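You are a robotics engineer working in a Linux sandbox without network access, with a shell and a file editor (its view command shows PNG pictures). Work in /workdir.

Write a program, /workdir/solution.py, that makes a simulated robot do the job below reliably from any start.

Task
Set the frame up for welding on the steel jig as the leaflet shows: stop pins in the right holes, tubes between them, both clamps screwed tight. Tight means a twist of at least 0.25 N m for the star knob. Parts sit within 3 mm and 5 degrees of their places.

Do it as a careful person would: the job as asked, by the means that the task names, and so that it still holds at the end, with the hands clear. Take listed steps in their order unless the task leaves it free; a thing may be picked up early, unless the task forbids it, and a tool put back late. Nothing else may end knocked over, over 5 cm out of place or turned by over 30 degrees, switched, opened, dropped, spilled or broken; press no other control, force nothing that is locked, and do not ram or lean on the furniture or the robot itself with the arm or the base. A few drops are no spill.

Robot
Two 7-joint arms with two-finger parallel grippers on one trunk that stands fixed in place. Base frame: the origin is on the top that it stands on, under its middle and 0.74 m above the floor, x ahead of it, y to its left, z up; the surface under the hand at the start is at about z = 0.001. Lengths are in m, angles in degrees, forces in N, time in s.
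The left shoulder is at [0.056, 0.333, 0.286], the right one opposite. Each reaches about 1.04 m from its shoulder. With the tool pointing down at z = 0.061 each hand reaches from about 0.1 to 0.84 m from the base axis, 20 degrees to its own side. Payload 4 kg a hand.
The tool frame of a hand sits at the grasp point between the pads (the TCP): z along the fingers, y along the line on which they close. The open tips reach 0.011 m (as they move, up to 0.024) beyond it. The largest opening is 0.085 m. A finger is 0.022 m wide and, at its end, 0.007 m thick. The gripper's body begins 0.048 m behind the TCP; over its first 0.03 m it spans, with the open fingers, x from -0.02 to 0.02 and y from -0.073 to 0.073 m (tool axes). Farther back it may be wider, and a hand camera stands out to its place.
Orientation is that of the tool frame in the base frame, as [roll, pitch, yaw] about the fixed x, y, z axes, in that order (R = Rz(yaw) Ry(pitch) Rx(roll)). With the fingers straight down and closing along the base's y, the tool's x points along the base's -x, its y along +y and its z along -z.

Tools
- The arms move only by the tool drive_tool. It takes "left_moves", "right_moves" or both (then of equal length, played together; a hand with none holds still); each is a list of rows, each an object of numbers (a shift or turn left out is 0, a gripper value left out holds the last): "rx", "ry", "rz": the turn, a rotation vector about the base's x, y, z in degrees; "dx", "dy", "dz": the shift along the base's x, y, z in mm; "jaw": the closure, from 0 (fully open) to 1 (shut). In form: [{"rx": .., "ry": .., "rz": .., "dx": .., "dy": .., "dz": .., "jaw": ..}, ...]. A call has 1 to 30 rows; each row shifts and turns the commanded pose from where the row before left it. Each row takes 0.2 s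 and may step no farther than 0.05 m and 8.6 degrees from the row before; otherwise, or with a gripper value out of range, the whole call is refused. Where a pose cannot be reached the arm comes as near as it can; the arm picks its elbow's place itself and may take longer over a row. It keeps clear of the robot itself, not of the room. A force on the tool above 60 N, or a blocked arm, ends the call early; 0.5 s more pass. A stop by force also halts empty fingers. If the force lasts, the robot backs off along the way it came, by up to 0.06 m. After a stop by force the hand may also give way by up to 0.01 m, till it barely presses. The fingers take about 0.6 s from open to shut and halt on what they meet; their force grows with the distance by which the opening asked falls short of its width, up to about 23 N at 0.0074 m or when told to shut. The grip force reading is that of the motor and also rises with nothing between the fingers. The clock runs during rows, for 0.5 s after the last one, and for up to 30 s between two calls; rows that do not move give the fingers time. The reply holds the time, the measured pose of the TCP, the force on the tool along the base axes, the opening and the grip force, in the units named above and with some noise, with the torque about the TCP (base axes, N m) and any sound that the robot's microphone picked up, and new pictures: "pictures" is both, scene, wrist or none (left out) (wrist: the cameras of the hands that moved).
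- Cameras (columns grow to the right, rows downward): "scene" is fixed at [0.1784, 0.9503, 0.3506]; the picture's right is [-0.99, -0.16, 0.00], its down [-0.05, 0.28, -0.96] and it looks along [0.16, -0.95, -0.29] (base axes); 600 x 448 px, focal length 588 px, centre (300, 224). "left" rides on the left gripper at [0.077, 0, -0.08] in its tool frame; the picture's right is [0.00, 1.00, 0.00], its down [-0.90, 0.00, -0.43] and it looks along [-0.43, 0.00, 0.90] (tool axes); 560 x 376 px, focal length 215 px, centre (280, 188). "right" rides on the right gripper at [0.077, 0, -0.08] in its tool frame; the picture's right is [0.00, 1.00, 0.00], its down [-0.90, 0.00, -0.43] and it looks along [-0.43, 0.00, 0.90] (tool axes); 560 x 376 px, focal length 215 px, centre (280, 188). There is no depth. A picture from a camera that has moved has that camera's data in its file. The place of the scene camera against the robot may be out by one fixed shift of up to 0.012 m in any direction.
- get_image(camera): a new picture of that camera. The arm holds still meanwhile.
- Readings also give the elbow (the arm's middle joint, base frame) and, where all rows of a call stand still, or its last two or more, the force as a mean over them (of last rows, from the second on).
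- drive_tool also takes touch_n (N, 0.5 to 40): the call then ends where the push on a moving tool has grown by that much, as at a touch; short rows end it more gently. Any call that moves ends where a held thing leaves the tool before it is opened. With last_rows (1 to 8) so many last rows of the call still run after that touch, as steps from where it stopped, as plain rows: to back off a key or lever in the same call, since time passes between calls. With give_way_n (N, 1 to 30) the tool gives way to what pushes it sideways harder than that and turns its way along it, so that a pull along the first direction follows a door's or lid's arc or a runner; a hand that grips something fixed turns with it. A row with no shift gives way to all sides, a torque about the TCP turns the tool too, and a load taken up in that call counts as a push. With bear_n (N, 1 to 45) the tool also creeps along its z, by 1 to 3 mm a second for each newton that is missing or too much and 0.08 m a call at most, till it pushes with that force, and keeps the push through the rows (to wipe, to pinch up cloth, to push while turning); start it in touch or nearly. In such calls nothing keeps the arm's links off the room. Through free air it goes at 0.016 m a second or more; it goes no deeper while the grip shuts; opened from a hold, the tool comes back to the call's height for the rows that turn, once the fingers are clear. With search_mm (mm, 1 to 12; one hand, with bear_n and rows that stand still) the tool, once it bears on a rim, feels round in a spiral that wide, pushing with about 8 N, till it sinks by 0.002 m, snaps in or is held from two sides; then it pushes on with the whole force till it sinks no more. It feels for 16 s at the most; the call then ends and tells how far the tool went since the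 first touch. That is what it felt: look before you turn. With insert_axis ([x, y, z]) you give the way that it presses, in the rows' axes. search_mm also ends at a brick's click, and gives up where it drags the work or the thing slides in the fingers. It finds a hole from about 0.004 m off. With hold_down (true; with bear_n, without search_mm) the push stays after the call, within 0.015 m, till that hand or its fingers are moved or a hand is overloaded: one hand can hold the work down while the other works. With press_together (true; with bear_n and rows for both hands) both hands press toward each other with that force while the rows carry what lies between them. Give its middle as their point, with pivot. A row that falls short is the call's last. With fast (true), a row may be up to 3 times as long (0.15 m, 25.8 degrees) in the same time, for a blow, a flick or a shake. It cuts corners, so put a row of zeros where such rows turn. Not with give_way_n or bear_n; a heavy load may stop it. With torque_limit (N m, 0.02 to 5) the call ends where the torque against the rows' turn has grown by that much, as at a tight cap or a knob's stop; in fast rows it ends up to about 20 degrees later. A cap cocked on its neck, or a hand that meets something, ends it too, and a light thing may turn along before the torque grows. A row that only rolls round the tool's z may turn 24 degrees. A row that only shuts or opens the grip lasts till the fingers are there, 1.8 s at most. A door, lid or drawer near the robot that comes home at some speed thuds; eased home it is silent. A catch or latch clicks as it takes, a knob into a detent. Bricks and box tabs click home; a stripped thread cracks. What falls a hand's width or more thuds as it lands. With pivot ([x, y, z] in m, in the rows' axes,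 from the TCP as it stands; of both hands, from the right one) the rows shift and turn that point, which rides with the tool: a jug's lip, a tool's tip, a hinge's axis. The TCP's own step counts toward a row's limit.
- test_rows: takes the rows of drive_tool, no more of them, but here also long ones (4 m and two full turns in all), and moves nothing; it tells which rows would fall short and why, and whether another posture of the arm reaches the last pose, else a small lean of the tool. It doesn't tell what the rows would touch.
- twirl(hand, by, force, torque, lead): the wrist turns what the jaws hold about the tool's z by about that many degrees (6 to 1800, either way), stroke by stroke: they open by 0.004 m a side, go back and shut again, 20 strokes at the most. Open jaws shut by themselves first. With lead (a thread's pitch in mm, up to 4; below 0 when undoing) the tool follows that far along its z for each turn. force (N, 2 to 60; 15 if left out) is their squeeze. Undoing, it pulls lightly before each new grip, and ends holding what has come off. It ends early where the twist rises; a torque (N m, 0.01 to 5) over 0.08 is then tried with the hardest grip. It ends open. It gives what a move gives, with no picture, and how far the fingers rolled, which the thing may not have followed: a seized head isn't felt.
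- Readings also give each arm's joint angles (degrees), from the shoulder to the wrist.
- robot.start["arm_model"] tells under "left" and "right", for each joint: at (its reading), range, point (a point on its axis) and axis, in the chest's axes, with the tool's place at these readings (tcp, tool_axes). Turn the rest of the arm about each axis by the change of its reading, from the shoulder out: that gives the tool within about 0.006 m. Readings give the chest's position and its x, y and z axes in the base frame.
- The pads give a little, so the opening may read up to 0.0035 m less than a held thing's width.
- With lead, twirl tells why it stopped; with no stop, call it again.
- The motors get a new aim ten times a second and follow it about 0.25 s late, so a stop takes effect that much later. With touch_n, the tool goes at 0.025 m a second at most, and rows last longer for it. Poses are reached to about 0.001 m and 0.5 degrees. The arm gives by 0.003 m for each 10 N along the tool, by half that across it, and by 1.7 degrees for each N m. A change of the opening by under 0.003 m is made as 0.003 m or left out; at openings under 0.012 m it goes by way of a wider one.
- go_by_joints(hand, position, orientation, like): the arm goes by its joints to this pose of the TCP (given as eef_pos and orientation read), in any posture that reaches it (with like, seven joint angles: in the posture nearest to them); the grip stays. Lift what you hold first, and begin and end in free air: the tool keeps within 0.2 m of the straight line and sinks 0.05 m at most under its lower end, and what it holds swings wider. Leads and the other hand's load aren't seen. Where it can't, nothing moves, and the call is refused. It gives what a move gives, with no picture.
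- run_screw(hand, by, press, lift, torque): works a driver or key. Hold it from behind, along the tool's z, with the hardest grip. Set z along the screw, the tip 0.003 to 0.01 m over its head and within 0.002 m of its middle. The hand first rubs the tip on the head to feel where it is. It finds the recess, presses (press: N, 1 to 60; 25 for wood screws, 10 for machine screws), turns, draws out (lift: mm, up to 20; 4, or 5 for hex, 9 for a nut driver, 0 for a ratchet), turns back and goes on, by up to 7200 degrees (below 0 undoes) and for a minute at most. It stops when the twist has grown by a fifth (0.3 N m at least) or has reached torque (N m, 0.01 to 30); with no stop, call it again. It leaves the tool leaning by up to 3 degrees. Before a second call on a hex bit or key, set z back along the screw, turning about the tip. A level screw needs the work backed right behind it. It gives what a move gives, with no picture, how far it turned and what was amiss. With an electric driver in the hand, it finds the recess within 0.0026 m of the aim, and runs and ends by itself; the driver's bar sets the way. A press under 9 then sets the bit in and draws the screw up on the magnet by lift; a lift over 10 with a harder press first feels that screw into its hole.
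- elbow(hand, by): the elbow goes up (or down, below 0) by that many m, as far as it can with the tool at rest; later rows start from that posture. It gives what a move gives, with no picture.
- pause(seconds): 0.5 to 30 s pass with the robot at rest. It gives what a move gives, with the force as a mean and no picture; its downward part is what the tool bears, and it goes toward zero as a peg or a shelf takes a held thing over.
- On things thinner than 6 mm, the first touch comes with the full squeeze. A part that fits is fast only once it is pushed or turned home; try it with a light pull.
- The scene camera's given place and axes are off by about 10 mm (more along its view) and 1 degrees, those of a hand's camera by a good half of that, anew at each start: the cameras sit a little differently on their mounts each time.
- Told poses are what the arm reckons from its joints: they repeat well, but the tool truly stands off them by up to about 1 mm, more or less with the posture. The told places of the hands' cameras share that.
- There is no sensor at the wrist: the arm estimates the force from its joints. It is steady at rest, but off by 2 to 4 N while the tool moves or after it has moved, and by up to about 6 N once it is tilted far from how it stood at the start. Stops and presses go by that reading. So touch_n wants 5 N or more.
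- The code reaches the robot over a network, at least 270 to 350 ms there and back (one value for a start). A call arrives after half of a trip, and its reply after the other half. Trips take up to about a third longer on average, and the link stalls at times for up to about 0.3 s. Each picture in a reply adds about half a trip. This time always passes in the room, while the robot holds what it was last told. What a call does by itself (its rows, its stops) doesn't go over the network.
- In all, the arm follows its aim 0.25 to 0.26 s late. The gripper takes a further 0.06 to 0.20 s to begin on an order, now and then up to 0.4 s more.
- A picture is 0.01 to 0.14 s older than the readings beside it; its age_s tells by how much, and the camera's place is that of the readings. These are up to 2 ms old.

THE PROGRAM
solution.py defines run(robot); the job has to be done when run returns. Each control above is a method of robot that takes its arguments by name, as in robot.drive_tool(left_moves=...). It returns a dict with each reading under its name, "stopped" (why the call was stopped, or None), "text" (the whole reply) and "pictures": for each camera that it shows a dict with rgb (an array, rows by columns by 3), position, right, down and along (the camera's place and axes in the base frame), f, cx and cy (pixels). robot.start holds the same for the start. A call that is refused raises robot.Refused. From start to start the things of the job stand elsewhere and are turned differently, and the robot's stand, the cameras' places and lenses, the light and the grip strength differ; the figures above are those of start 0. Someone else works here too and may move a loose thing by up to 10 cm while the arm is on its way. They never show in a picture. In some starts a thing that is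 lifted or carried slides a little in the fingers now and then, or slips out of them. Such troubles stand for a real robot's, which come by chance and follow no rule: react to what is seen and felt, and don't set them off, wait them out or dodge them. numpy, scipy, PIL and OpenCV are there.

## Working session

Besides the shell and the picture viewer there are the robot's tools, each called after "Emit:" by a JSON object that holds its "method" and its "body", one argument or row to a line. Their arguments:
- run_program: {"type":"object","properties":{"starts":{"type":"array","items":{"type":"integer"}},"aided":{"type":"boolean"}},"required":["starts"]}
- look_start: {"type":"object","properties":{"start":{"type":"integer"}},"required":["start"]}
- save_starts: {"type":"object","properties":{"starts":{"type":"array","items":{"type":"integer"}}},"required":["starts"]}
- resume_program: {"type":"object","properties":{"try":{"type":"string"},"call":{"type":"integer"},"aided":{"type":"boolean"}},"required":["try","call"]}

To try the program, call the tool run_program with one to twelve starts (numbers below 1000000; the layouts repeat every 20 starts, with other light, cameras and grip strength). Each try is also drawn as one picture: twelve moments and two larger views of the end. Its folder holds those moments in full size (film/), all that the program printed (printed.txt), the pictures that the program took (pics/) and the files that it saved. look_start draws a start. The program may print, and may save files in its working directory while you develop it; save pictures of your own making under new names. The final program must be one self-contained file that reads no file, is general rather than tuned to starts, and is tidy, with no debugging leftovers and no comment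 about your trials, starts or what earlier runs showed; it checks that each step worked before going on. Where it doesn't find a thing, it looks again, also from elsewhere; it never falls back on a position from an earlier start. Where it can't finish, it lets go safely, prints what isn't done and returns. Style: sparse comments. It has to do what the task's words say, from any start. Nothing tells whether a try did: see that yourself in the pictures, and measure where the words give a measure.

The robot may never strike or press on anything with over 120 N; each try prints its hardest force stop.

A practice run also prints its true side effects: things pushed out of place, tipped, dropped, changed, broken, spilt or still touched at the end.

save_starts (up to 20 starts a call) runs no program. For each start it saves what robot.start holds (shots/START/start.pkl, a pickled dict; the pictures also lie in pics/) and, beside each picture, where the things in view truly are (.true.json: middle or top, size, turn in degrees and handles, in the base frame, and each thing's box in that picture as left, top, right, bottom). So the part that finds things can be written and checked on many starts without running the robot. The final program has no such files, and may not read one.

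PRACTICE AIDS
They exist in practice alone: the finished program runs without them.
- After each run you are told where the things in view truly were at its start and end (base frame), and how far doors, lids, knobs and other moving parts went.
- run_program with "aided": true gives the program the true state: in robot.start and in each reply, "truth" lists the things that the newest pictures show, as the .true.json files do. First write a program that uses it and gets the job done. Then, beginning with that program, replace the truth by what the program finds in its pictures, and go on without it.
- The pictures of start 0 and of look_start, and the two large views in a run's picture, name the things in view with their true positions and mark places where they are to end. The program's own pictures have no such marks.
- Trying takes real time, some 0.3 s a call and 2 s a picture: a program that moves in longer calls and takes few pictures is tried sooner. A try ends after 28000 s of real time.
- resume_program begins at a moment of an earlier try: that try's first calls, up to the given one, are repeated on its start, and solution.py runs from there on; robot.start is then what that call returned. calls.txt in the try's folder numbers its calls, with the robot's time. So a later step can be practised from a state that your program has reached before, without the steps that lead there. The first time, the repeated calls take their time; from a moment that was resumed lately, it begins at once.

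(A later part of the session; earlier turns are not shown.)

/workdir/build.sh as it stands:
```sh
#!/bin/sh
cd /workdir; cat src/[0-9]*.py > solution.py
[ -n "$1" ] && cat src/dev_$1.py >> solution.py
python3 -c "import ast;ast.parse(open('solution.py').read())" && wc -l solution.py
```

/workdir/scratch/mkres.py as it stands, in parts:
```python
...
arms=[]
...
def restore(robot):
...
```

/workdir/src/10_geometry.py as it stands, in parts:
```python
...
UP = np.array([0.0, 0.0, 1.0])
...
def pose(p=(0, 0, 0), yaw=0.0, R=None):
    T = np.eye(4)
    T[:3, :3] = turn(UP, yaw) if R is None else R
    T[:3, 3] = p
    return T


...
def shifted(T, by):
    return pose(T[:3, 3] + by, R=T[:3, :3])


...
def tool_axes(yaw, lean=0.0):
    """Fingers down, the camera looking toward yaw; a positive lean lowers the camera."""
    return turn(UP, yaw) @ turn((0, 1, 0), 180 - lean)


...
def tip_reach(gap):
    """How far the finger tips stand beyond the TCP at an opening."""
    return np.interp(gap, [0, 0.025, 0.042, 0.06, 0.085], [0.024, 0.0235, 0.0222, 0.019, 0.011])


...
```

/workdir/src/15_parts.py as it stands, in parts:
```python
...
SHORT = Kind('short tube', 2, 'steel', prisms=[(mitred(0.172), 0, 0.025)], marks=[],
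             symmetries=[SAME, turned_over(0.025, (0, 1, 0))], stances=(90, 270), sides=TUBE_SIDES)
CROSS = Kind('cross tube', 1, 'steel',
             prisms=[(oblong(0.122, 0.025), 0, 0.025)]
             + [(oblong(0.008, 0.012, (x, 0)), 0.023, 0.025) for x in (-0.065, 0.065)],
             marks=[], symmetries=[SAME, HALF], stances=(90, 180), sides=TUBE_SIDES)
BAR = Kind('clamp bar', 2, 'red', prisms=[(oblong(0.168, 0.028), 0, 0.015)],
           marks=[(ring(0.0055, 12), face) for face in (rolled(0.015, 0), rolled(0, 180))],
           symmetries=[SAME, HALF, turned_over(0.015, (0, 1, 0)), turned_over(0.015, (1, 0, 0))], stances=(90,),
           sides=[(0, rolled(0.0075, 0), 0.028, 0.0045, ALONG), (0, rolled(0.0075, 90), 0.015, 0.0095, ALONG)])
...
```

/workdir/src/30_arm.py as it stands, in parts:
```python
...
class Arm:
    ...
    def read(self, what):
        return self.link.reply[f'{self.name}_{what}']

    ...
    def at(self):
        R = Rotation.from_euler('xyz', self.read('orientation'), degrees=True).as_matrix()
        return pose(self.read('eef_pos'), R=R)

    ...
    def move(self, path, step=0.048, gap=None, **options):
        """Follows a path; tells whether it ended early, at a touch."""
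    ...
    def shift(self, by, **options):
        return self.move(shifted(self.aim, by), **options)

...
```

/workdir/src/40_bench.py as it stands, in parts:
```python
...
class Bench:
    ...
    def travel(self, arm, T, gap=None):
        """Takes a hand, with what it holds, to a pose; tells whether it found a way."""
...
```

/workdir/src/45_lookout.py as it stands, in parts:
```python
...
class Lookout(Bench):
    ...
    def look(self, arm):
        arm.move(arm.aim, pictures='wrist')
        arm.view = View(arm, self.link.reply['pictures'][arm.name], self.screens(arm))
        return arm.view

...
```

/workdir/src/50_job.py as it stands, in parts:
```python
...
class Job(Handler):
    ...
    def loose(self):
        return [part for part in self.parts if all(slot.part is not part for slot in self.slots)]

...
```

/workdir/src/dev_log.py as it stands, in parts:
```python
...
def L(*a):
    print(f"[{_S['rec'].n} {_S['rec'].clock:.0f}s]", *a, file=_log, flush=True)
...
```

```bash
cd /workdir && cat src/20_vision.py src/25_fit.py
```

```text
def sample(image, uv):
    """Bilinear samples of an image at any array of pixel places."""
    flat = np.reshape(uv, (-1, 2)).astype(np.float32)
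    n = len(flat)
    flat = np.pad(flat, ((0, 1024 - n % 1024), (0, 0))).reshape(-1, 1024, 2)
    out = cv2.remap(image, flat, None, cv2.INTER_LINEAR, borderMode=cv2.BORDER_REPLICATE)
    return out.reshape(-1, *image.shape[2:])[:n].reshape(*np.shape(uv)[:-1], *image.shape[2:])


def edge_maps(rgb):
    """How clear an edge runs through each pixel, for eight directions of its normal."""
    smooth = cv2.GaussianBlur(np.log(rgb + 0.3), (0, 0), 0.8)
    du, dv = (cv2.Sobel(smooth, -1, *order, scale=0.125) for order in ((1, 0), (0, 1)))
    uu, uv, vv = (du * du).mean(2), (du * dv).mean(2), (dv * dv).mean(2)
    strength, angle = np.sqrt(uu + vv), np.arctan2(2 * uv, uu - vv)
    strength = ramp(strength / (strength + 0.03), 0.2, 0.85)
    return np.array([strength * ramp(np.cos(angle - k * np.pi / 4), 0.4, 0.9) for k in range(8)], np.float32)


def direction_bin(along):
    return np.round(np.arctan2(along[..., 0], -along[..., 1]) * 8 / np.pi).astype(int) % 8


class Camera:
    """A hand camera, placed by the tool's pose and its own seat on the hand."""

    def __init__(self, arm, tool, gap, screens):
        self.arm, self.tool = arm, tool
        self.screens = screens + [box.moved(tool) for box in finger_boxes(gap)]
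        self.seat(arm.eye)

    def seat(self, eye):
        T = self.tool @ eye
        self.p, self.R = T[:3, 3], T[:3, :3]

    def project(self, points):
        q = (points - self.p) @ self.R
        return q[..., :2] / np.maximum(q[..., 2:], 1e-3) * self.arm.focal + self.arm.centre

    def onto(self, uv, z):
        x = (uv - self.arm.centre) / self.arm.focal
        d = np.concatenate([x, np.ones_like(x[..., :1])], -1) @ self.R.T
        return self.p + d * (z - self.p[2]) / np.minimum(d[..., 2:], -1e-3)

    def inside(self, uv, margin=3):
        return ((uv >= margin) & (uv <= self.arm.size - 1 - margin)).all(-1)

    def shows(self, points, boxes=()):
        clear = self.inside(self.project(points))
        for box in [*self.screens, *boxes]:
            clear[clear] = ~box.hides(points[clear], self.p)
        return clear


class View(Camera):
    def __init__(self, arm, picture, screens):
        super().__init__(arm, arm.at, arm.gap, screens)
        self.raw = np.asarray(picture['rgb'], np.float32)

    @cached_property
    def rgb(self):
        return self.raw / self.arm.white.astype(np.float32)

    @cached_property
    def tints(self):
        """How much each pixel looks like each material."""
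        r, g, b = cv2.GaussianBlur(self.rgb, (0, 0), 0.8).transpose(2, 0, 1) + 0.03
        light, red, blue = (r + g + b) / 3, np.log(r / g), np.log(b / g)
        green = ramp(red, -0.05, -0.1) * ramp(blue, -0.03, -0.08)
        grey = (1 - green) * ramp(red, 0.2, 0.12) * ramp(blue, -0.32, -0.22)
        return dict(green=green, red=ramp(red, 0.4, 0.6),
                    black=grey * (0.45 * ramp(light, 1.3, 1.0) + 0.55 * ramp(light, 0.8, 0.6)),
                    brass=ramp(blue, -0.48, -0.66) * ramp(red, 0.5, 0.38),
                    steel=grey * (0.5 * ramp(light, 0.3, 0.6) + 0.5 * ramp(light, 1.05, 1.3)))

    @cached_property
    def edges(self):
        """Edge maps, from sharp to widely smeared."""
        maps = edge_maps(self.rgb)
        return [maps] + [np.array([cv2.GaussianBlur(cv2.dilate(m, np.ones((n, n))), (0, 0), n / 2) for m in maps])
                         for n in (3, 7)]


def find_jig(view):
    """The pose of the hole pattern in one picture and the number of holes that agree with it."""
    cell, n = 0.0025, 400
    origin = view.p[:2] - cell * n / 2
    grid = np.stack(np.meshgrid(*[np.arange(n) * cell] * 2, indexing='ij'), -1) + origin
    uv = view.project(np.dstack([grid, np.full((n, n), PLATE_Z)]))
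    grey = sample(view.raw.mean(2), uv) + 5
    rim = np.zeros((15, 15), np.uint8)
    rim[tuple((7.5 + ring(5.6, 24)).astype(int).T)] = 1
    dark = 1 - cv2.blur(grey, (3, 3)) / cv2.erode(cv2.blur(grey, (2, 2)), rim)
    dark = cv2.dilate(np.clip(dark / 0.4, 0, 1) * view.inside(uv), np.ones((2, 2)))
    best = -1, None
    for yaw in np.arange(-30, 31, 1.5):
        steps = np.round(apply(pose(yaw=yaw), HOLES)[:, :2] / cell).astype(int)
        score = sum(dark[80 + i:n - 80 + i, 80 + j:n - 80 + j] for i, j in steps)
        i, j = np.unravel_index(cv2.GaussianBlur(score, (0, 0), 1).argmax(), score.shape)
        if score[i, j] > best[0]:
            best = score[i, j], pose((*grid[i + 80, j + 80], PLATE_Z), yaw)
    return best[1], best[0]


def find_holes(view, jig, slack=0.0):
    """The holes that show whole: their places on the jig and their centres in the picture."""
    grey = view.raw.mean(2)
    centres = apply(jig, HOLES)
    if slack:
        steps = np.arange(-slack, slack + 1e-6, 0.001)
        shifts = np.stack(np.meshgrid(steps, steps, [0]), -1).reshape(-1, 1, 3)
        seen = centres[view.inside(view.project(centres), 15)]
        darkness = sample(cv2.GaussianBlur(grey, (0, 0), 2), view.project(seen + shifts)).sum(1)
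        centres = centres + shifts[darkness.argmin()]
    spokes = np.c_[ring(1, 24), np.zeros(24)]
    radii = np.arange(0.002, 0.0145, 0.0002)
    places, pixels = [], []
    for place, centre in zip(HOLES, centres):
        for _ in range(3):
            uv = view.project(centre + spokes[:, None] * radii[:, None])
            profile = sample(grey, uv)
            plate = np.median(profile[:, -8:], axis=1)
            level = np.median(plate)
            if (not view.inside(uv).all() or plate.std() > 0.15 * level or level < 25
                    or np.percentile(profile[:, :10], 30) > 0.6 * level):
                break
            slope = ndimage.gaussian_filter1d(profile, 2, axis=1, order=1)
            last = len(radii) - 1 - (profile < 0.8 * plate[:, None])[:, ::-1].argmax(1)
            near = np.abs(np.arange(len(radii)) - last[:, None] + 1) <= 7
            rim = spokes[:, :2] * radii[np.where(near, slope, 0).argmax(1), None]
            weight = np.ones(24)
            for _ in range(4):
                A = np.c_[2 * rim, np.ones(24)] * weight[:, None]
                x = np.linalg.lstsq(A, (rim ** 2).sum(1) * weight, rcond=None)[0]
                radius = np.sqrt(max(x[2] + x[:2] @ x[:2], 0))
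                error = np.linalg.norm(rim - x[:2], axis=1) - radius
                weight = 1 / np.hypot(1, error / 0.0003)
            centre = centre + np.r_[x[:2], 0]
        else:
            if 0.0062 < radius < 0.009 and np.percentile(np.abs(error), 80) < 0.0006:
                places.append(place)
                pixels.append(view.project(centre))
    return np.reshape(places, (-1, 3)), np.reshape(pixels, (-1, 2))


def calibrate(views, eye, jig):
    """The camera's seat on the hand and the jig's pose, from several views of the holes."""
    def unpack(x):
        return eye @ twist(x[:6]), jig @ pose((x[6], x[7], 0), np.degrees(x[8]))

    def misfit(x):
        seat, plate = unpack(x)
        errors = [x[:6] * np.repeat((20, 10), 3)]
        for view, (places, pixels) in zip(views, holes):
            view.seat(seat)
            errors.append((view.onto(pixels, PLATE_Z) - apply(plate, places))[:, :2].ravel() * 1000)
        return np.concatenate(errors)

    for slack in (0.02, 0.0):
        holes = [find_holes(view, jig, slack) for view in views]
        fit = least_squares(misfit, np.zeros(9), loss='soft_l1', f_scale=0.4, x_scale=0.01)
        eye, jig = unpack(fit.x)
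        misfit(np.zeros(9))
    good = sum(len(places) >= 6 for places, _ in holes) >= 3 and np.median(np.abs(fit.fun)) < 0.4
    return eye, jig, good


def register(view, jig):
    """The jig's pose as this one view has it."""
    places, pixels = find_holes(view, jig)
    seen = view.onto(pixels, PLATE_Z)
    trust = np.minimum(0.15 / np.linalg.norm(seen - view.p, axis=1), 1)[:, None] ** 2

    def moved(x):
        return jig @ pose((x[0], x[1], 0), x[2] * 300)

    def misfit(x):
        return np.r_[x * 400, ((seen - apply(moved(x), places))[:, :2] * trust).ravel() * 1000]

    return moved(least_squares(misfit, np.zeros(3), loss='soft_l1', f_scale=0.3, x_scale=0.001).x)


def plate_colour(views, jig):
    spots = apply(jig, HOLES[(HOLES[:, 0] < 0.09) & (HOLES[:, 1] < 0.14)] + (0.025, 0.025, 0))
    return np.median(np.vstack([sample(v.raw, v.project(spots[v.shows(spots)])) for v in views]), 0)


def facing(edges, toward):
    """Which edges show from a direction given in the part's frame."""
    a, b = (edges[:, 6:9] * toward).sum(1), (edges[:, 9:12] * toward).sum(1)
    return np.where(edges[:, 13] > 0, (a > 0) != (b > 0), np.maximum(a, b) > np.where(a == b, 0.3, 0.1))


class Fit:
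    """A part's outline laid over one or more views."""

    def __init__(self, kind, T, views, boxes=()):
        self.kind, self.T, self.views, self.boxes = kind, T, views, boxes

    def visible(self, view):
        E, skin = self.kind.edges, self.kind.skin
        eye = apply(inv(self.T), view.p)
        keep = facing(E, unit(eye - E[:, :3]))
        for k, solid in enumerate(self.kind.solids):
            keep &= (E[:, 12] // 100 == k) | ~solid.hides(E[:, :3], eye)
        E, skin = E[keep], skin[(skin[:, 3:] * unit(eye - skin[:, :3])).sum(1) > 0.3]
        return [rows[view.shows(apply(self.T, rows[:, :3]), self.boxes)] for rows in (E, skin)]

    def variants(self, frame, x):
        moves = np.tile(np.eye(4), (len(x), 1, 1))
        moves[:, :3, :3], moves[:, :3, 3] = Rotation.from_rotvec(x[:, 3:]).as_matrix(), x[:, :3]
        return frame @ moves @ inv(frame) @ self.T

    @staticmethod
    def pixels(view, poses, points):
        return view.project(points @ poses[..., :3, :3].swapaxes(-1, -2) + poses[..., None, :3, 3])

    def search(self, frame, spread):
        """Tries many nearby poses, ever closer round the best ones."""
        mean, shape = np.zeros(6), np.diag(spread)
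        parts = [(view, *self.visible(view)) for view in self.views]
        for blur in (2, 2, 2, 1, 1, 1, 0):
            x = mean + CHANCE.standard_normal((400, 6)) @ shape
            poses, score = self.variants(frame, x), -0.002 * ((x / spread) ** 2).sum(1)
            for view, E, skin in parts:
                if len(E) and len(skin):
                    uv = self.pixels(view, poses, E[:, :3])
                    bins = direction_bin(self.pixels(view, poses, E[:, :3] + 0.001 * E[:, 3:6]) - uv)
                    u, v = np.clip(np.round(uv).astype(int), 0, view.arm.size - 1).T
                    score += view.edges[blur][bins, v.T, u.T].mean(1)
                    score += 0.4 * sample(view.tints[self.kind.colour], self.pixels(view, poses, skin[:, :3])).mean(1)
            best = x[np.argsort(-score)[:30]]
            mean = best[:15].mean(0)
            shape = np.linalg.cholesky(1.5 * np.cov(best.T) + np.diag(spread / 50) ** 2).T
        self.T = self.variants(frame, best[:5].mean(0)[None])[0]
        return self

    def offsets(self, view, E, reach):
        """For each edge point: its normal in the picture, the way to the nearest edge, that edge's strength."""
        uv = self.pixels(view, self.T, E[:, :3])
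        along = unit(self.pixels(view, self.T, E[:, :3] + 0.001 * E[:, 3:6]) - uv)
        normal = along[:, ::-1] * (1, -1)
        steps = np.arange(-reach - 3, reach + 3.01, 0.25)
        lines = uv[:, None] + normal[:, None] * steps[:, None]
        profile = sum(sample(view.rgb, lines + k * along[:, None]) for k in (-1, 0, 1)) / 3
        slope = np.linalg.norm(ndimage.gaussian_filter1d(profile, 2.5, axis=1, order=1), axis=2) * 4
        peaks = (slope >= np.roll(slope, 1, 1)) & (slope >= np.roll(slope, -1, 1)) & (np.abs(steps) <= reach)
        slope /= profile.mean((1, 2))[:, None] + 0.3
        at = (peaks * slope / (slope + 0.1) / (1 + (steps / reach) ** 2)).argmax(1)
        return normal, steps[at], (slope * peaks)[np.arange(len(E)), at]

    def settle(self, frame, spread):
        """Draws the outline onto the nearest edges and rates the result."""
        total = np.zeros(6)
        for reach in (2.5, 2, 1.5, 1.5):
            poses = self.variants(frame, np.vstack([np.zeros(6), np.eye(6) * 1e-5]))
            A, b, w = [np.diag(0.4 / spread)], [-total * 0.4 / spread], []
            for view in self.views:
                E = self.visible(view)[0]
                if len(E):
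                    normal, offset, strength = self.offsets(view, E, reach)
                    uv = self.pixels(view, poses, E[:, :3])
                    A.append(((uv[1:] - uv[0]) * normal).sum(2).T / 1e-5)
                    b.append(offset)
                    w.append(ramp(strength, 0.02, 0.1))
            A, b, w, x = np.vstack(A), np.concatenate(b), np.concatenate([np.ones(6), *w]), np.zeros(6)
            for _ in range(4):
                weight = w / np.hypot(1, (A @ x - b) / (0.3 * reach) * (np.arange(len(b)) >= 6))
                x = np.linalg.lstsq(A * weight[:, None], b * weight, rcond=None)[0]
            self.T, total = self.variants(frame, x[None])[0], total + x
        return self.rate()

    def clarity(self, E):
        """How surely edges show: less in the shade at the foot, hardly where a neighbour lies flush."""
        up = self.T[2, :3]
        below = apply(self.T, E[:, :3]) - UP * 0.003
        flush = np.any([box.distance(below) < 0.0025 for box in self.boxes], axis=0) & (E[:, 9:12] @ up > 0.98)
        foot = ((E[:, 6:9] + E[:, 9:12]) @ up < -0.5) & (E[:, 13] == 0)
        return np.where(flush, 0, np.where(foot, 0.3, 1))

    def rate(self):
        """Sets how much of the part shows, how well its edges agree and how well its colour does."""
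        E = self.kind.edges
        upper = E[facing(E, self.T[2, :3] + 0.001) & (np.abs(E[:, 3:6] @ self.T[2, :3]) < 0.7), 12]
        upper = [n for n in np.unique(upper) if (upper == n).sum() > 3]
        rows, tints = [np.zeros((0, 4))], [np.zeros(1)]
        for k, view in enumerate(self.views):
            E, skin = self.visible(view)
            if len(E):
                _, offset, strength = self.offsets(view, E, 1.5)
                hits = ramp(strength, 0.025, 0.05) * ramp(np.abs(offset), 1.5, 0.9)
                rows.append(np.c_[np.full(len(E), k), E[:, 12], hits, self.clarity(E)])
                tints.append(sample(view.tints[self.kind.colour], self.pixels(view, self.T, skin[:, :3])))
        source, number, hits, weight = np.vstack(rows).T
        by_view = [source == k for k in range(len(self.views)) if (source == k).sum() > 12]
        groups = [group for group in [number == n for n in upper] + by_view if weight[group].sum() > 1.5]
        self.shown = np.mean([(number == n).sum() > 1 for n in upper]) * (len(by_view) >= min(len(self.views), 2))
        self.match = hits @ weight / max(weight.sum(), 8)
        worst = min((np.average(hits[group], weights=weight[group]) for group in groups), default=0)
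        self.agreement = (self.match + worst) / 2
        self.evidence = (hits - 0.6) @ weight
        self.tint = np.concatenate(tints).mean()
        self.good = self.agreement > 0.6 and self.tint > max(1.05 - self.agreement, 0.2) and self.shown > 0.5
        return self

    def refine(self, spread, frame=None):
        """Spread: how far the pose may be out, in mm and degrees, along the frame's axes."""
        if frame is None:
            frame = pose(apply(self.T, self.kind.middle), heading(self.T[:, 0]))
        spread = np.r_[np.array(spread[:3]) / 1000, np.radians(spread[3:])] + 1e-6
        return self.search(frame, spread).settle(frame, spread)


def candidates(view, kind, stance, floor, middle, radius, most):
    """Scores and likely poses of a part that stands in a given way on a level floor, from one view."""
    cell = 0.003 if kind.slender else 0.002
    E = kind.edges[facing(kind.edges, stance[2, :3] + 0.001)]
    E = E[(np.abs(E[:, 3:6] @ stance[2, :3]) < 0.7) & (E[:, 12] < 100)]
    rim, along = apply(stance, E[:, :3]), E[:, 3:6] @ stance[:3, :3].T
    skin = apply(stance, kind.skin[kind.skin[:, 3:] @ stance[2, :3] > 0.6, :3])[:24]
    reach = np.linalg.norm(rim[:, :2], axis=1).max()
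    pad, n = int(reach / cell) + 2, 2 * int(radius / cell)
    steps = (np.arange(n + 2 * pad) - n / 2 - pad) * cell
    grid = np.dstack([*np.meshgrid(steps + middle[0], steps + middle[1]), np.full((len(steps),) * 2, floor + rim[:, 2].mean())])
    uv, hidden = view.project(grid), ~view.shows(grid)
    tint = sample(view.tints[kind.colour], uv) * ~hidden
    if tint.sum() < 30:
        return []
    edges = np.array([cv2.dilate(m, np.ones((2, 2))) for m in edge_maps(sample(view.rgb, uv))])
    edges[:, hidden], tint[hidden] = 0.3, 0.3
    span = 360 / sum(abs((stance @ S @ inv(stance))[2, 2] - 1) < 1e-6 for S in kind.symmetries)
    best, best_yaw = np.zeros((n, n)), np.zeros((n, n))

    def window(image, point):
        u, v = np.round(point[:2] / cell).astype(int) + pad
        return image[v:v + n, u:u + n]

    for yaw in np.arange(0, span, np.degrees(1.6 * cell / reach)):
        R = turn(UP, yaw).T
        score = (sum(window(edges[k], p) for p, k in zip(rim @ R, direction_bin(along @ R))) / len(rim)
                 * sum(window(tint, p) for p in skin @ R) / len(skin))
        best_yaw[score > best], best = yaw, np.maximum(best, score)
    peaks = np.argwhere((best == ndimage.maximum_filter(best, int(0.024 / cell))) & (best > 0.2))
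    peaks = sorted(map(tuple, peaks), key=lambda at: -best[at])[:most]
    return [(best[v, u], pose((*grid[v + pad, u + pad, :2], floor), best_yaw[v, u]) @ stance) for v, u in peaks]
```

```bash
cd /workdir && cat src/dev_log.py scratch/x_drag.py scratch/mkres.py scratch/fn.sh scratch/off.py; cat runs/015_start17/log.txt | cut -c1-260 | head -60
```

```text
import pickle, time, traceback
np.set_printoptions(precision=4, suppress=True, linewidth=200)
_log = open('log.txt', 'w'); _S = {}
def L(*a):
    print(f"[{_S['rec'].n} {_S['rec'].clock:.0f}s]", *a, file=_log, flush=True)
def P(T):
    if T is None: return 'None'
    return '(%.1f %.1f %.1f y%.1f t%.1f)' % (*(T[:3, 3] * 1000), heading(T[:, 0]), np.degrees(np.arccos(np.clip(T[2, 2], -1, 1))))
class Rec:
    def __init__(s, robot):
        s._r = robot; s.start = robot.start; s.Refused = robot.Refused; s.n = 0; s.clock = 0; _S['rec'] = s; s.truth = None
    def __getattr__(s, name):
        def call(**kw):
            s.n += 1
            try: r = getattr(s._r, name)(**kw)
            except s.Refused as e:
                L('  # REFUSED', name, str(e)[:300]); raise
            s.clock = r.get('clock', s.clock); s.truth = r.get('truth') or s.truth
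            extra = [l for l in r['text'].split('\n') if l and not l.startswith(('left_', 'right_', 'chest', 'clock', 'right joints', 'left joints', 'taken', 'stops so')) and 'as much as was asked' not in l]
            if name == 'test_rows' and 'short' in r['text'] or name not in ('test_rows', 'go_by_joints') and extra: L('  #', name, str(extra)[:300])
            if name == 'go_by_joints': L('  # joints', kw['hand'], np.round(kw['like']), r[kw['hand'] + '_joint angles'], r['stopped'])
            return r
        return call
def _wrap(cls, name, after, before=None):
    f = getattr(cls, name)
    def g(self, *a, **k):
        if before: before(self, *a, **k)
        try: r = f(self, *a, **k)
        except (Trouble, Stuck) as t:
            if not getattr(t, 'said', 0): L('TROUBLE in', name, ':', t); t.said = 1; _S.setdefault('troubles', []).append(f"{_S['rec'].n}:{str(t)[:60]}")
            raise
        after(self, r, *a, **k); return r
    setattr(cls, name, g)
def _who(*skip):
    return [f.name for f in traceback.extract_stack() if f.name not in ('g', '_who', '<listcomp>', '<lambda>', '<genexpr>') + skip][-1]
def _dump(job, view, arm):
    who = _who('_dump', 'look', 'look_at')
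    n = _S['rec'].n; _S['view'] = n
    pickle.dump(dict(png=cv2.imencode('.png', view.raw.astype(np.uint8))[1], f=arm.focal, centre=arm.centre, tool=view.tool, gap=arm.gap, eye=arm.eye, arm=arm.name, jig=arm.jig, white=arm.white, wjig=job.jig,
                     bodies=[(b.T, b.half, b.radius) for b in job.screens(arm)], truth=_S['rec'].truth, held=arm.held and arm.held.kind.name, grasp=arm.grasp, leaflet=job.leaflet, bare=np.packbits(job.bare),
                     slots=[s.part and job.parts.index(s.part) if s.part in job.parts else None for s in job.slots],
                     foot=arm.foot, shoulder=arm.shoulder, tight=[s.tight for s in job.slots], rack=job.rack and (job.rack.T, job.rack.half), parts=[(p.kind.name, p.T, p is arm.held) for p in job.parts]), open(f'v{n:04d}_{who}.pkl', 'wb'))
    if who not in ('insert', 'place', 'close_on'): L('  view', who, arm.name, view.p.round(3), np.round(arm.read('joint angles')).astype(int))
def _terr(kind, T):
    tr = [t for t in _S['rec'].truth or [] if t['name'] == kind.name]
    if not tr: return ''
    m = apply(T, kind.middle); t = min(tr, key=lambda t: np.linalg.norm(m - t['centre']))
    return f"err{((m - t['centre']) * 1000).round(1)} yaw{t['yaw']} tilt{t.get('tilt')}" if np.linalg.norm(m - t['centre']) < 0.1 else 'no truth'
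def _fit(f, r, *a, **k):
    who = _who('_fit', 'fit')
    if who not in ('scan', 'sightings') and (who != 'identify' or f.agreement > 0.55) and not (who == 'measure' and f.good and f.agreement > 0.8):
        L('   fit', who, f.kind.name, P(f.T), 'sh%.2f m%.2f ag%.2f ti%.2f' % (f.shown, f.match, f.agreement, f.tint), _terr(f.kind, f.T))
_wrap(Lookout, 'look', _dump); _wrap(Fit, 'refine', _fit)
_wrap(Lookout, 'calibrate', lambda j, r, arm: L('calibrated', arm.name, len(r), P(arm.jig), arm.eye[:3, 3], arm.white))
_wrap(Lookout, 'find_the_leaflet', lambda j, r, v: L('leaflet', np.round(j.leaflet, 3)))
_wrap(Lookout, 'survey', lambda j, r: [L('  part', p.kind.name, P(p.T), _terr(p.kind, p.T)) for p in j.parts if not p.strayed and p.kind is not PIN] and L('missing', [(k.name, j.missing(k)) for k in KINDS if j.missing(k)]))
_wrap(Bench, 'travel', lambda j, r, arm, T, gap=None: r or L('  no travel', arm.name, P(T), arm.read('joint angles')))
def _plan(r): return r and (r.arm.name, 'pick', P(r.pick.T), 'drop', P(r.drop.T), 'gap', round(r.pick.gap, 4), 'cost', round(r.cost, 1), 'G', r.grip.T[:3, 3].round(3))
_wrap(Handler, 'plan', lambda j, r, part, *a, **k: _who() != 'detour' and L('plan', part.kind.name, P(part.T), _plan(r)))
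_wrap(Handler, 'detour', lambda j, r, part, *a, **k: L('DETOUR', part.kind.name, P(part.T), _plan(r)))
_wrap(Handler, 'pick', lambda j, r, part, plan: L('pick', r, 'gap', plan.arm.gap, plan.arm.read('wrist_force')))
_wrap(Lookout, 'in_hand', lambda j, r, arm, kind, v: L('  in hand', r, P(inv(arm.grasp)), 'jig', P(inv(arm.jig) @ register(v, arm.jig))))
_wrap(Lookout, 'seek', lambda j, r, kind, near, *a: L('SEEK', kind.name, near.round(3), r and (P(r.T), _terr(kind, r.T))))
_wrap(Lookout, 'sightings', lambda j, r, kind, *a: L('  sightings', len(r), [(P(f.T), round(f.agreement, 2)) for f in r[:2]]))
def _home(a, r, T, h): _S['seat'] = T; L('  homed', ((a.at[:3, 3] - T[:3, 3]) * 1000).round(1), rotvec(a.at[:3, :3] @ T[:3, :3].T).round(2), np.round(a.read('joint angles')).astype(int))
_wrap(Arm, 'home_in', _home)
def _shift(a, r, by, **o):
    if 'touch_n' in o and a.held and 'seat' in _S: L('  down', r, ((a.at[:3, 3] - _S['seat'][:3, 3]) * 1000).round(1), a.read('wrist_force'))
_wrap(Arm, 'shift', _shift)
def _state(j):
    pass
_wrap(Job, 'inspect', lambda j, r, slots, *a: L('INSPECT', [(s.kind.name[:5], P(inv(s.nominal) @ s.found) if s.part else 'OUT') for s in slots]))
_wrap(Job, 'tighten', lambda j, r, slot: L('TIGHT', slot, slot.tight, P(slot.found)))
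_wrap(Job, 'fill', lambda *a, **k: None, lambda j, slot: L('==', slot, 'try', slot.tries, 'cpu', round(time.process_time())))
_wrap(Handler, 'shun', lambda j, r, arm, T: L('  SHUN', _who(), arm.name, P(T)))
for _n in ('insert', 'place', 'free_hands', 'set_down', 'take', 'work', 'stand_clear'): _wrap(Job, _n, lambda *a, **k: None)
_run = run
def run(robot):
    rec = Rec(robot); t = time.process_time()
    try: _run(rec)
    except Exception: L(traceback.format_exc()); raise
    finally: L('end, cpu', round(time.process_time() - t)); print('clock', rec.clock, 'calls', rec.n, _S.get('troubles'))
def _run(robot):
    j = restore(robot); arm = j.arms[0]
    part = [p for p in j.loose() if p.kind is SHORT][0]
    def truth(name): 
        j.look(arm); L('TRUTH', [(t['centre'], t['yaw'], t.get('tilt')) for t in robot.truth if t['name'] == name and t['centre'][2] < 0.03])
    def drag(top, yaw, way, n, name):
        T = pose(top + UP * tip_reach(0), R=tool_axes(yaw))
        assert j.travel(arm, shifted(T, UP * 0.06), 0.0)
        truth(name)
        arm.move(shifted(T, UP * 0.012))
        L('touch', arm.shift(-UP * 0.018, step=0.003, touch_n=n), arm.at[:3, 3], arm.read('wrist_force'))
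        arm.shift(way, step=0.004); L('dragged', arm.at[:3, 3], arm.read('wrist_force'))
        arm.shift(UP * 0.06); truth(name)
    drag(part.middle + UP * 0.0125, 2, np.array([0, 0.03, 0]), 7, 'short tube')
    cross = [p for p in j.loose() if p.kind is CROSS][0]
    drag(cross.middle + UP * 0.0125, 0, np.array([0.04, 0, 0]), 12, 'cross tube')
    bar = max([p for p in j.loose() if p.kind is BAR], key=lambda p: p.T[0, 3])
    drag(bar.middle + UP * 0.0075 + bar.T[:3, 0] * 0.02, 0, np.array([0, -0.03, 0]), 7, 'clamp bar')
"""mkres.py RUN CALL [tail.py]: solution.py that resumes with the state of the last view at or before CALL."""
import sys,os; sys.path.insert(0,'/workdir/scratch')
from off import *
import base64
run,call=sys.argv[1],int(sys.argv[2])
fs=[f for f in sorted(glob.glob(f'/workdir/runs/{run}/v*.pkl')) if int(os.path.basename(f)[1:5])<=call]
last={}
for f in fs[::-1]:
    d=pickle.load(open(f,'rb')); last.setdefault(d['arm'],d); last.setdefault('any',d)
    if len(last)==3: break
j=Job(types.SimpleNamespace(start=pickle.load(open(f"/workdir/shots/{int(run.split('start')[1])%20}/start.pkl",'rb'))))
arms=[]
for a in j.arms:
    v=last[a.name]; d={k:x for k,x in a.__dict__.items() if k!='link'}
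    d.update(eye=v['eye'],jig=v['jig'],white=v['white'],focal=v['f'],centre=v['centre'],foot=v.get('foot',a.foot),shoulder=v.get('shoulder',a.shoulder)); arms.append(d)
v=last['any']; S={k:v.get(k) for k in ('wjig','rack','parts','slots','leaflet','bare','tight','grasp','arm')}; S['arms']=arms
tail=f'''
import base64
STATE = {base64.b64encode(pickle.dumps(S))!r}
def restore(robot):
    S = pickle.loads(base64.b64decode(STATE)); K = {{k.name: k for k in KINDS}}
    def link_init(self, robot):
        self.robot, self.reply = robot, robot.start; self.arms = []
        for d in S['arms']:
            a = Arm.__new__(Arm); a.__dict__.update(d); a.link = self; a.aim = a.at; self.arms.append(a)
    Link.__init__ = link_init
    j = Job(robot); j.jig = S['wjig']; j.rack = Box(*S['rack']); j.leaflet = S['leaflet']
    j.bare = np.unpackbits(S['bare'])[:j.bare.size].reshape(j.bare.shape).astype(bool)
    j.outline = cv2.convexHull(np.argwhere(ndimage.binary_opening(j.bare, iterations=2)).astype(np.int32))
    j.parts = [Part(K[n], T, False) for n, T, h in S['parts']]
    for p, (n, T, h) in zip(j.parts, S['parts']):
        if h: a = [a for a in j.arms if a.name == S['arm']][0]; a.held, a.grasp, a.width = p, S['grasp'], a.gap
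    for k, (s, i) in enumerate(zip(j.slots, S['slots'])):
        if i is not None: j.book(s, j.parts[i], inv(j.jig) @ j.parts[i].T); s.tight = bool(S['tight'] and S['tight'][k])
    return j
def _run(robot):
    j = restore(robot)
    try: j.assemble()
    except (Stuck, Trouble) as r: print('Stopped', r)
    j.stand_clear(); print([str(s) for s in j.slots if not s.done])
'''
os.system('/workdir/build.sh log')
open('/workdir/solution.py','a').write(tail+(open(sys.argv[3]).read() if sys.argv[3:] else ''))
show () { grep -v -e '  part' -e homed -e '# joints' -e 'fit identify' -e 'down False' runs/$1/log.txt | awk -F'[[ ]' -v a=$2 -v b=$3 '$2>=a && $2<=b' | sed 's/ on the jig//; s/np.float64//g; s/ t0.0)/)/g' | cut -c1-${4:-200}; }
import pickle,glob,sys,time,types
sys.path.insert(0,'/workdir'); sys.path.insert(0,'/workdir/scratch')
import importlib.util
exec("".join(open(f).read() for f in sorted(glob.glob("/workdir/src/[0-9]*.py"))))
from mont import mont
np.set_printoptions(precision=3,suppress=True,linewidth=200)
K={k.name:k for k in KINDS}
def mkview(f,white=None):
    d=pickle.load(open(f,'rb'))
    rgb=cv2.imdecode(d['png'],1) if 'png' in d else d['rgb']
    arm=types.SimpleNamespace(at=d['tool'],gap=d['gap'],eye=d['eye'],name=d['arm'],white=d.get('white',white),focal=d['f'],centre=d['centre'],size=np.array([560,376]),jig=d['jig'])
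    v=View(arm,dict(rgb=rgb),[Box(*b) for b in d['bodies']]); v.d=d
    return v
def draw(v,fits=(),sc=2,mask=False):
    im=cv2.resize((255*(v.raw/255)**.8).astype(np.uint8),None,fx=sc,fy=sc,interpolation=cv2.INTER_CUBIC)
    if mask:
        uv=np.dstack(np.meshgrid(np.arange(0,560,4.),np.arange(0,376,4.)))
        for u,w in uv[~v.shows(v.onto(uv,0.0))]: cv2.circle(im,(int(u*sc),int(w*sc)),1,(255,0,255),-1)
    for f,c in fits:
        E,_=f.visible(v)
        for u,w in f.pixels(v,f.T,E[:,:3]): cv2.circle(im,(int(round(((u+.5)*sc-.5)*4)),int(round(((w+.5)*sc-.5)*4))),4,c,-1,cv2.LINE_AA,2)
    return im
import json
def truth_of(s):
    th={}
    for f in glob.glob(f'/workdir/shots/{s%20}/pics/*.true.json'):
        for t in json.load(open(f))['things']: th[tuple(t['centre'])]=t
    return list(th.values())
def world(v):
    """A Job as it stood when the view was taken."""
    j=Job.__new__(Job); d=v.d
    class Fake:
        Refused=Exception; start=pickle.load(open('/workdir/shots/0/start.pkl','rb'))
    Job.__init__(j,Fake); j.jig=d['wjig']; j.rack=d['rack'] and Box(*d['rack']); j.leaflet=(-.22,.22)
    j.parts=[Part(K[n],T,False) for n,T,h in d['parts'] if not h]
    return j
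def zoom(im,v,p,sc,w=210):
    u,x=(v.project(np.array(p))*sc).astype(int); im=np.pad(im,((w,w),(w,w),(0,0))); u=np.clip(u,0,im.shape[1]-2*w); x=np.clip(x,0,im.shape[0]-2*w)
    return im[x:x+2*w,u:u+2*w].copy()
[3 625s]   # joints right [ -14.   26.    0.  115.    0.   39. -164.] [-13.7, 25.9, 0.5, 115.4, -0.4, 38.7, -163.7] None
[4 626s]   view truth right [ 0.359 -0.425  0.177] [ -14   26    0  115    0   39 -164]
[4 626s] TRUTH [([0.429, -0.421, 0.013], -178.0, 0)]
[6 629s] touch True [ 0.4296 -0.4206  0.0491] [-0.2, 0.7, 2.5]
[7 632s] dragged [ 0.4296 -0.391   0.0491] [-0.4, 0.7, 1.3]
[9 634s]   view truth right [ 0.36  -0.395  0.178] [   0   26   13  117   -9   39 -160]
[9 634s] TRUTH [([0.429, -0.419, 0.012], -178.0, 0)]
[12 638s]   view truth right [ 0.382 -0.452  0.178] [  -7   29   14  110  -10   42 -153]
[12 638s] TRUTH [([0.451, -0.452, 0.013], -89.0, 0)]
[14 641s] touch True [ 0.4517 -0.4506  0.049 ] [-0.6, 0.9, 3.2]
[15 644s] dragged [ 0.4915 -0.4502  0.0492] [-0.7, -0.2, 2.3]
[17 647s]   view truth right [ 0.422 -0.453  0.176] [  -5   33   16  103  -12   46 -153]
[17 647s] TRUTH [([0.453, -0.452, 0.013], -89.0, 0)]
[20 651s]   view truth right [ 0.442 -0.503  0.167] [ -11   37   15   96  -12   48 -149]
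[20 651s] TRUTH [([0.144, -0.13, 0.008], -133.0, 0), ([0.53, -0.504, 0.008], 172.0, 0)]
[22 655s] touch True [ 0.5106 -0.5009  0.0393] [-0.8, 0.2, 2.0]
[23 657s] dragged [ 0.5104 -0.5317  0.0387] [0.6, -0.3, 1.3]
[25 660s]   view truth right [ 0.441 -0.533  0.168] [ -14   38   16   94  -13   49 -144]
[25 660s] TRUTH [([0.144, -0.13, 0.008], -133.0, 0), ([0.53, -0.504, 0.008], 172.0, 0)]
[25 660s] end, cpu 0
```

```bash
cd /workdir && cat > scratch/x_drag.py <<'EOF'
def _run(robot):
    j = restore(robot); arm = j.arms[0]
    part = [p for p in j.loose() if p.kind is SHORT][0]
    def truth(name): 
        j.look(arm); L('TRUTH', [(t['centre'], t['yaw'], t.get('tilt')) for t in robot.truth if t['name'] == name and t['centre'][2] < 0.03])
    def drag(top, yaw, way, n, name):
        T = pose(top + UP * tip_reach(0), R=tool_axes(yaw))
        assert j.travel(arm, shifted(T, UP * 0.06), 0.0)
        truth(name)
        arm.move(shifted(T, UP * 0.012))
        L('touch', arm.shift(-UP * 0.018, step=0.003, touch_n=6), arm.at[:3, 3], arm.read('wrist_force'))
        arm.move(arm.aim, bear_n=n); L('borne', arm.at[:3, 3], arm.read('wrist_force'))
        arm.shift(way, step=0.004, bear_n=n); L('dragged', arm.at[:3, 3], arm.read('wrist_force'))
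        arm.shift(UP * 0.06); truth(name)
    drag(part.middle + UP * 0.0125, 2, np.array([0, 0.03, 0]), 8, 'short tube')
    cross = [p for p in j.loose() if p.kind is CROSS][0]
    drag(cross.middle + UP * 0.0125, 0, np.array([0.04, 0, 0]), 14, 'cross tube')
    bar = max([p for p in j.loose() if p.kind is BAR], key=lambda p: p.T[0, 3])
    drag(bar.middle + UP * 0.0075 + bar.T[:3, 0] * 0.02, 0, np.array([0, 0.02, 0]), 10, 'clamp bar')
EOF
python3 scratch/mkres.py 014_start17 341 scratch/x_drag.py
```

```text
1828 solution.py
```

Emit:
{"method": "resume_program", "body": {
  "try": "014_start17",
  "call": 341,
  "aided": true
}}

```text
start 17: the program ran to its end; ended at 659 s after 28 calls; force stops 0; side effects: none; picture: runs/016_start17/film.png
truly, at the start (base frame, m): stop pin middle [0.288, 0.314, 0.035], turned -90.0 degrees; stop pin middle [0.35, 0.314, 0.035], turned -90.0 degrees; stop pin middle [0.412, 0.314, 0.035], turned -90.0 degrees; stop pin middle [0.474, 0.314, 0.035], turned -90.0 degrees; stop pin middle [0.288, 0.256, 0.035], turned -90.0 degrees; stop pin middle [0.35, 0.256, 0.035], turned -90.0 degrees; stop pin middle [0.412, 0.256, 0.035], turned -90.0 degrees; stop pin middle [0.474, 0.256, 0.035], turned -90.0 degrees; long tube middle [0.416, 0.2, 0.013], turned 179.0 degrees; short tube middle [0.452, -0.348, 0.013], turned -4.0 degrees; long tube middle [0.359, -0.28, 0.013], turned -5.0 degrees; short tube middle [0.425, -0.407, 0.013], turned -178.0 degrees; cross tube middle [0.451, -0.451, 0.013], turned -90.0 degrees; clamp bar middle [0.144, -0.13, 0.008], turned -133.0 degrees; clamp bar middle [0.53, -0.504, 0.008], turned 172.0 degrees; star knob middle [0.225, 0.4, 0.014], turned -164.0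 degrees
truly, at the end (base frame, m): stop pin middle [0.281, 0.055, 0.044], turned -92.0 degrees; stop pin middle [0.332, 0.105, 0.044], turned -124.0 degrees; stop pin middle [0.431, 0.105, 0.044], turned -123.0 degrees; stop pin middle [0.481, 0.055, 0.044], turned -125.0 degrees; stop pin middle [0.331, -0.195, 0.044], turned -140.0 degrees; stop pin middle [0.431, -0.195, 0.044], turned -138.0 degrees; stop pin middle [0.481, -0.145, 0.044], turned -122.0 degrees; long tube middle [0.457, -0.044, 0.048], turned 90.0 degrees; short tube middle [0.382, 0.079, 0.048], turned 180.0 degrees; long tube middle [0.307, -0.045, 0.048], turned -90.0 degrees; short tube middle [0.429, -0.394, 0.013], turned -179.0 degrees; cross tube middle [0.491, -0.447, 0.013], turned -95.0 degrees; clamp bar middle [0.531, -0.49, 0.008], turned 166.0 degrees; star knob middle [0.225, 0.4, 0.014], turned -164.0 degrees; star knob middle [0.384, 0.399, 0.014], turned 127.0 degrees; roll guard middle [0.251, 0.765, 0.022], turned -90.0 degrees
clock 659.1 calls 28 None
```

```bash
cd /workdir && cat runs/016_start17/log.txt | cut -c1-260 | head -60
```

```text
[3 625s]   # joints right [ -14.   26.    0.  115.    0.   39. -164.] [-13.8, 26.0, 0.6, 115.5, -0.8, 38.6, -163.1] None
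[4 626s]   view truth right [ 0.359 -0.426  0.177] [ -14   26    1  116   -1   39 -163]
[4 626s] TRUTH [([0.429, -0.421, 0.013], -178.0, 0)]
[6 630s] touch True [ 0.4294 -0.4208  0.0493] [-0.6, -0.3, 2.4]
[7 630s] borne [ 0.4294 -0.4208  0.0493] [-1.8, -0.1, 6.5]
[8 633s] dragged [ 0.4296 -0.3931  0.049 ] [0.8, -3.0, 8.3]
[10 635s]   view truth right [ 0.359 -0.395  0.174] [   0   26   12  117   -8   38 -160]
[10 635s] TRUTH [([0.429, -0.394, 0.013], -179.0, 0)]
[13 638s]   view truth right [ 0.381 -0.453  0.177] [  -8   29   13  110  -10   42 -153]
[13 638s] TRUTH [([0.451, -0.452, 0.013], -89.0, 0)]
[15 642s] touch True [ 0.4511 -0.4501  0.0492] [-0.3, 0.7, 2.0]
[16 643s] borne [ 0.4513 -0.4501  0.0492] [-2.5, 1.3, 10.1]
[17 645s] dragged [ 0.4904 -0.4514  0.0491] [-5.4, -0.2, 15.1]
[19 648s]   view truth right [ 0.421 -0.453  0.17 ] [  -6   34   15  103  -12   45 -153]
[19 648s] TRUTH [([0.49, -0.454, 0.013], -89.0, 0)]
[22 651s]   view truth right [ 0.441 -0.503  0.167] [ -11   37   16   96  -13   48 -148]
[22 651s] TRUTH [([0.53, -0.504, 0.008], 172.0, 0)]
[24 654s] touch True [ 0.5106 -0.5009  0.0392] [-1.3, 1.2, 2.5]
[25 655s] borne [ 0.5109 -0.501   0.0391] [-2.8, 1.6, 7.4]
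[26 657s] dragged [ 0.513  -0.4835  0.0392] [0.8, -1.0, 9.5]
[28 659s]   view truth right [ 0.441 -0.483  0.163] [  -8   37   16   98  -13   47 -150]
[28 659s] TRUTH [([0.531, -0.49, 0.008], 166.0, 0)]
[28 659s] end, cpu 0
```

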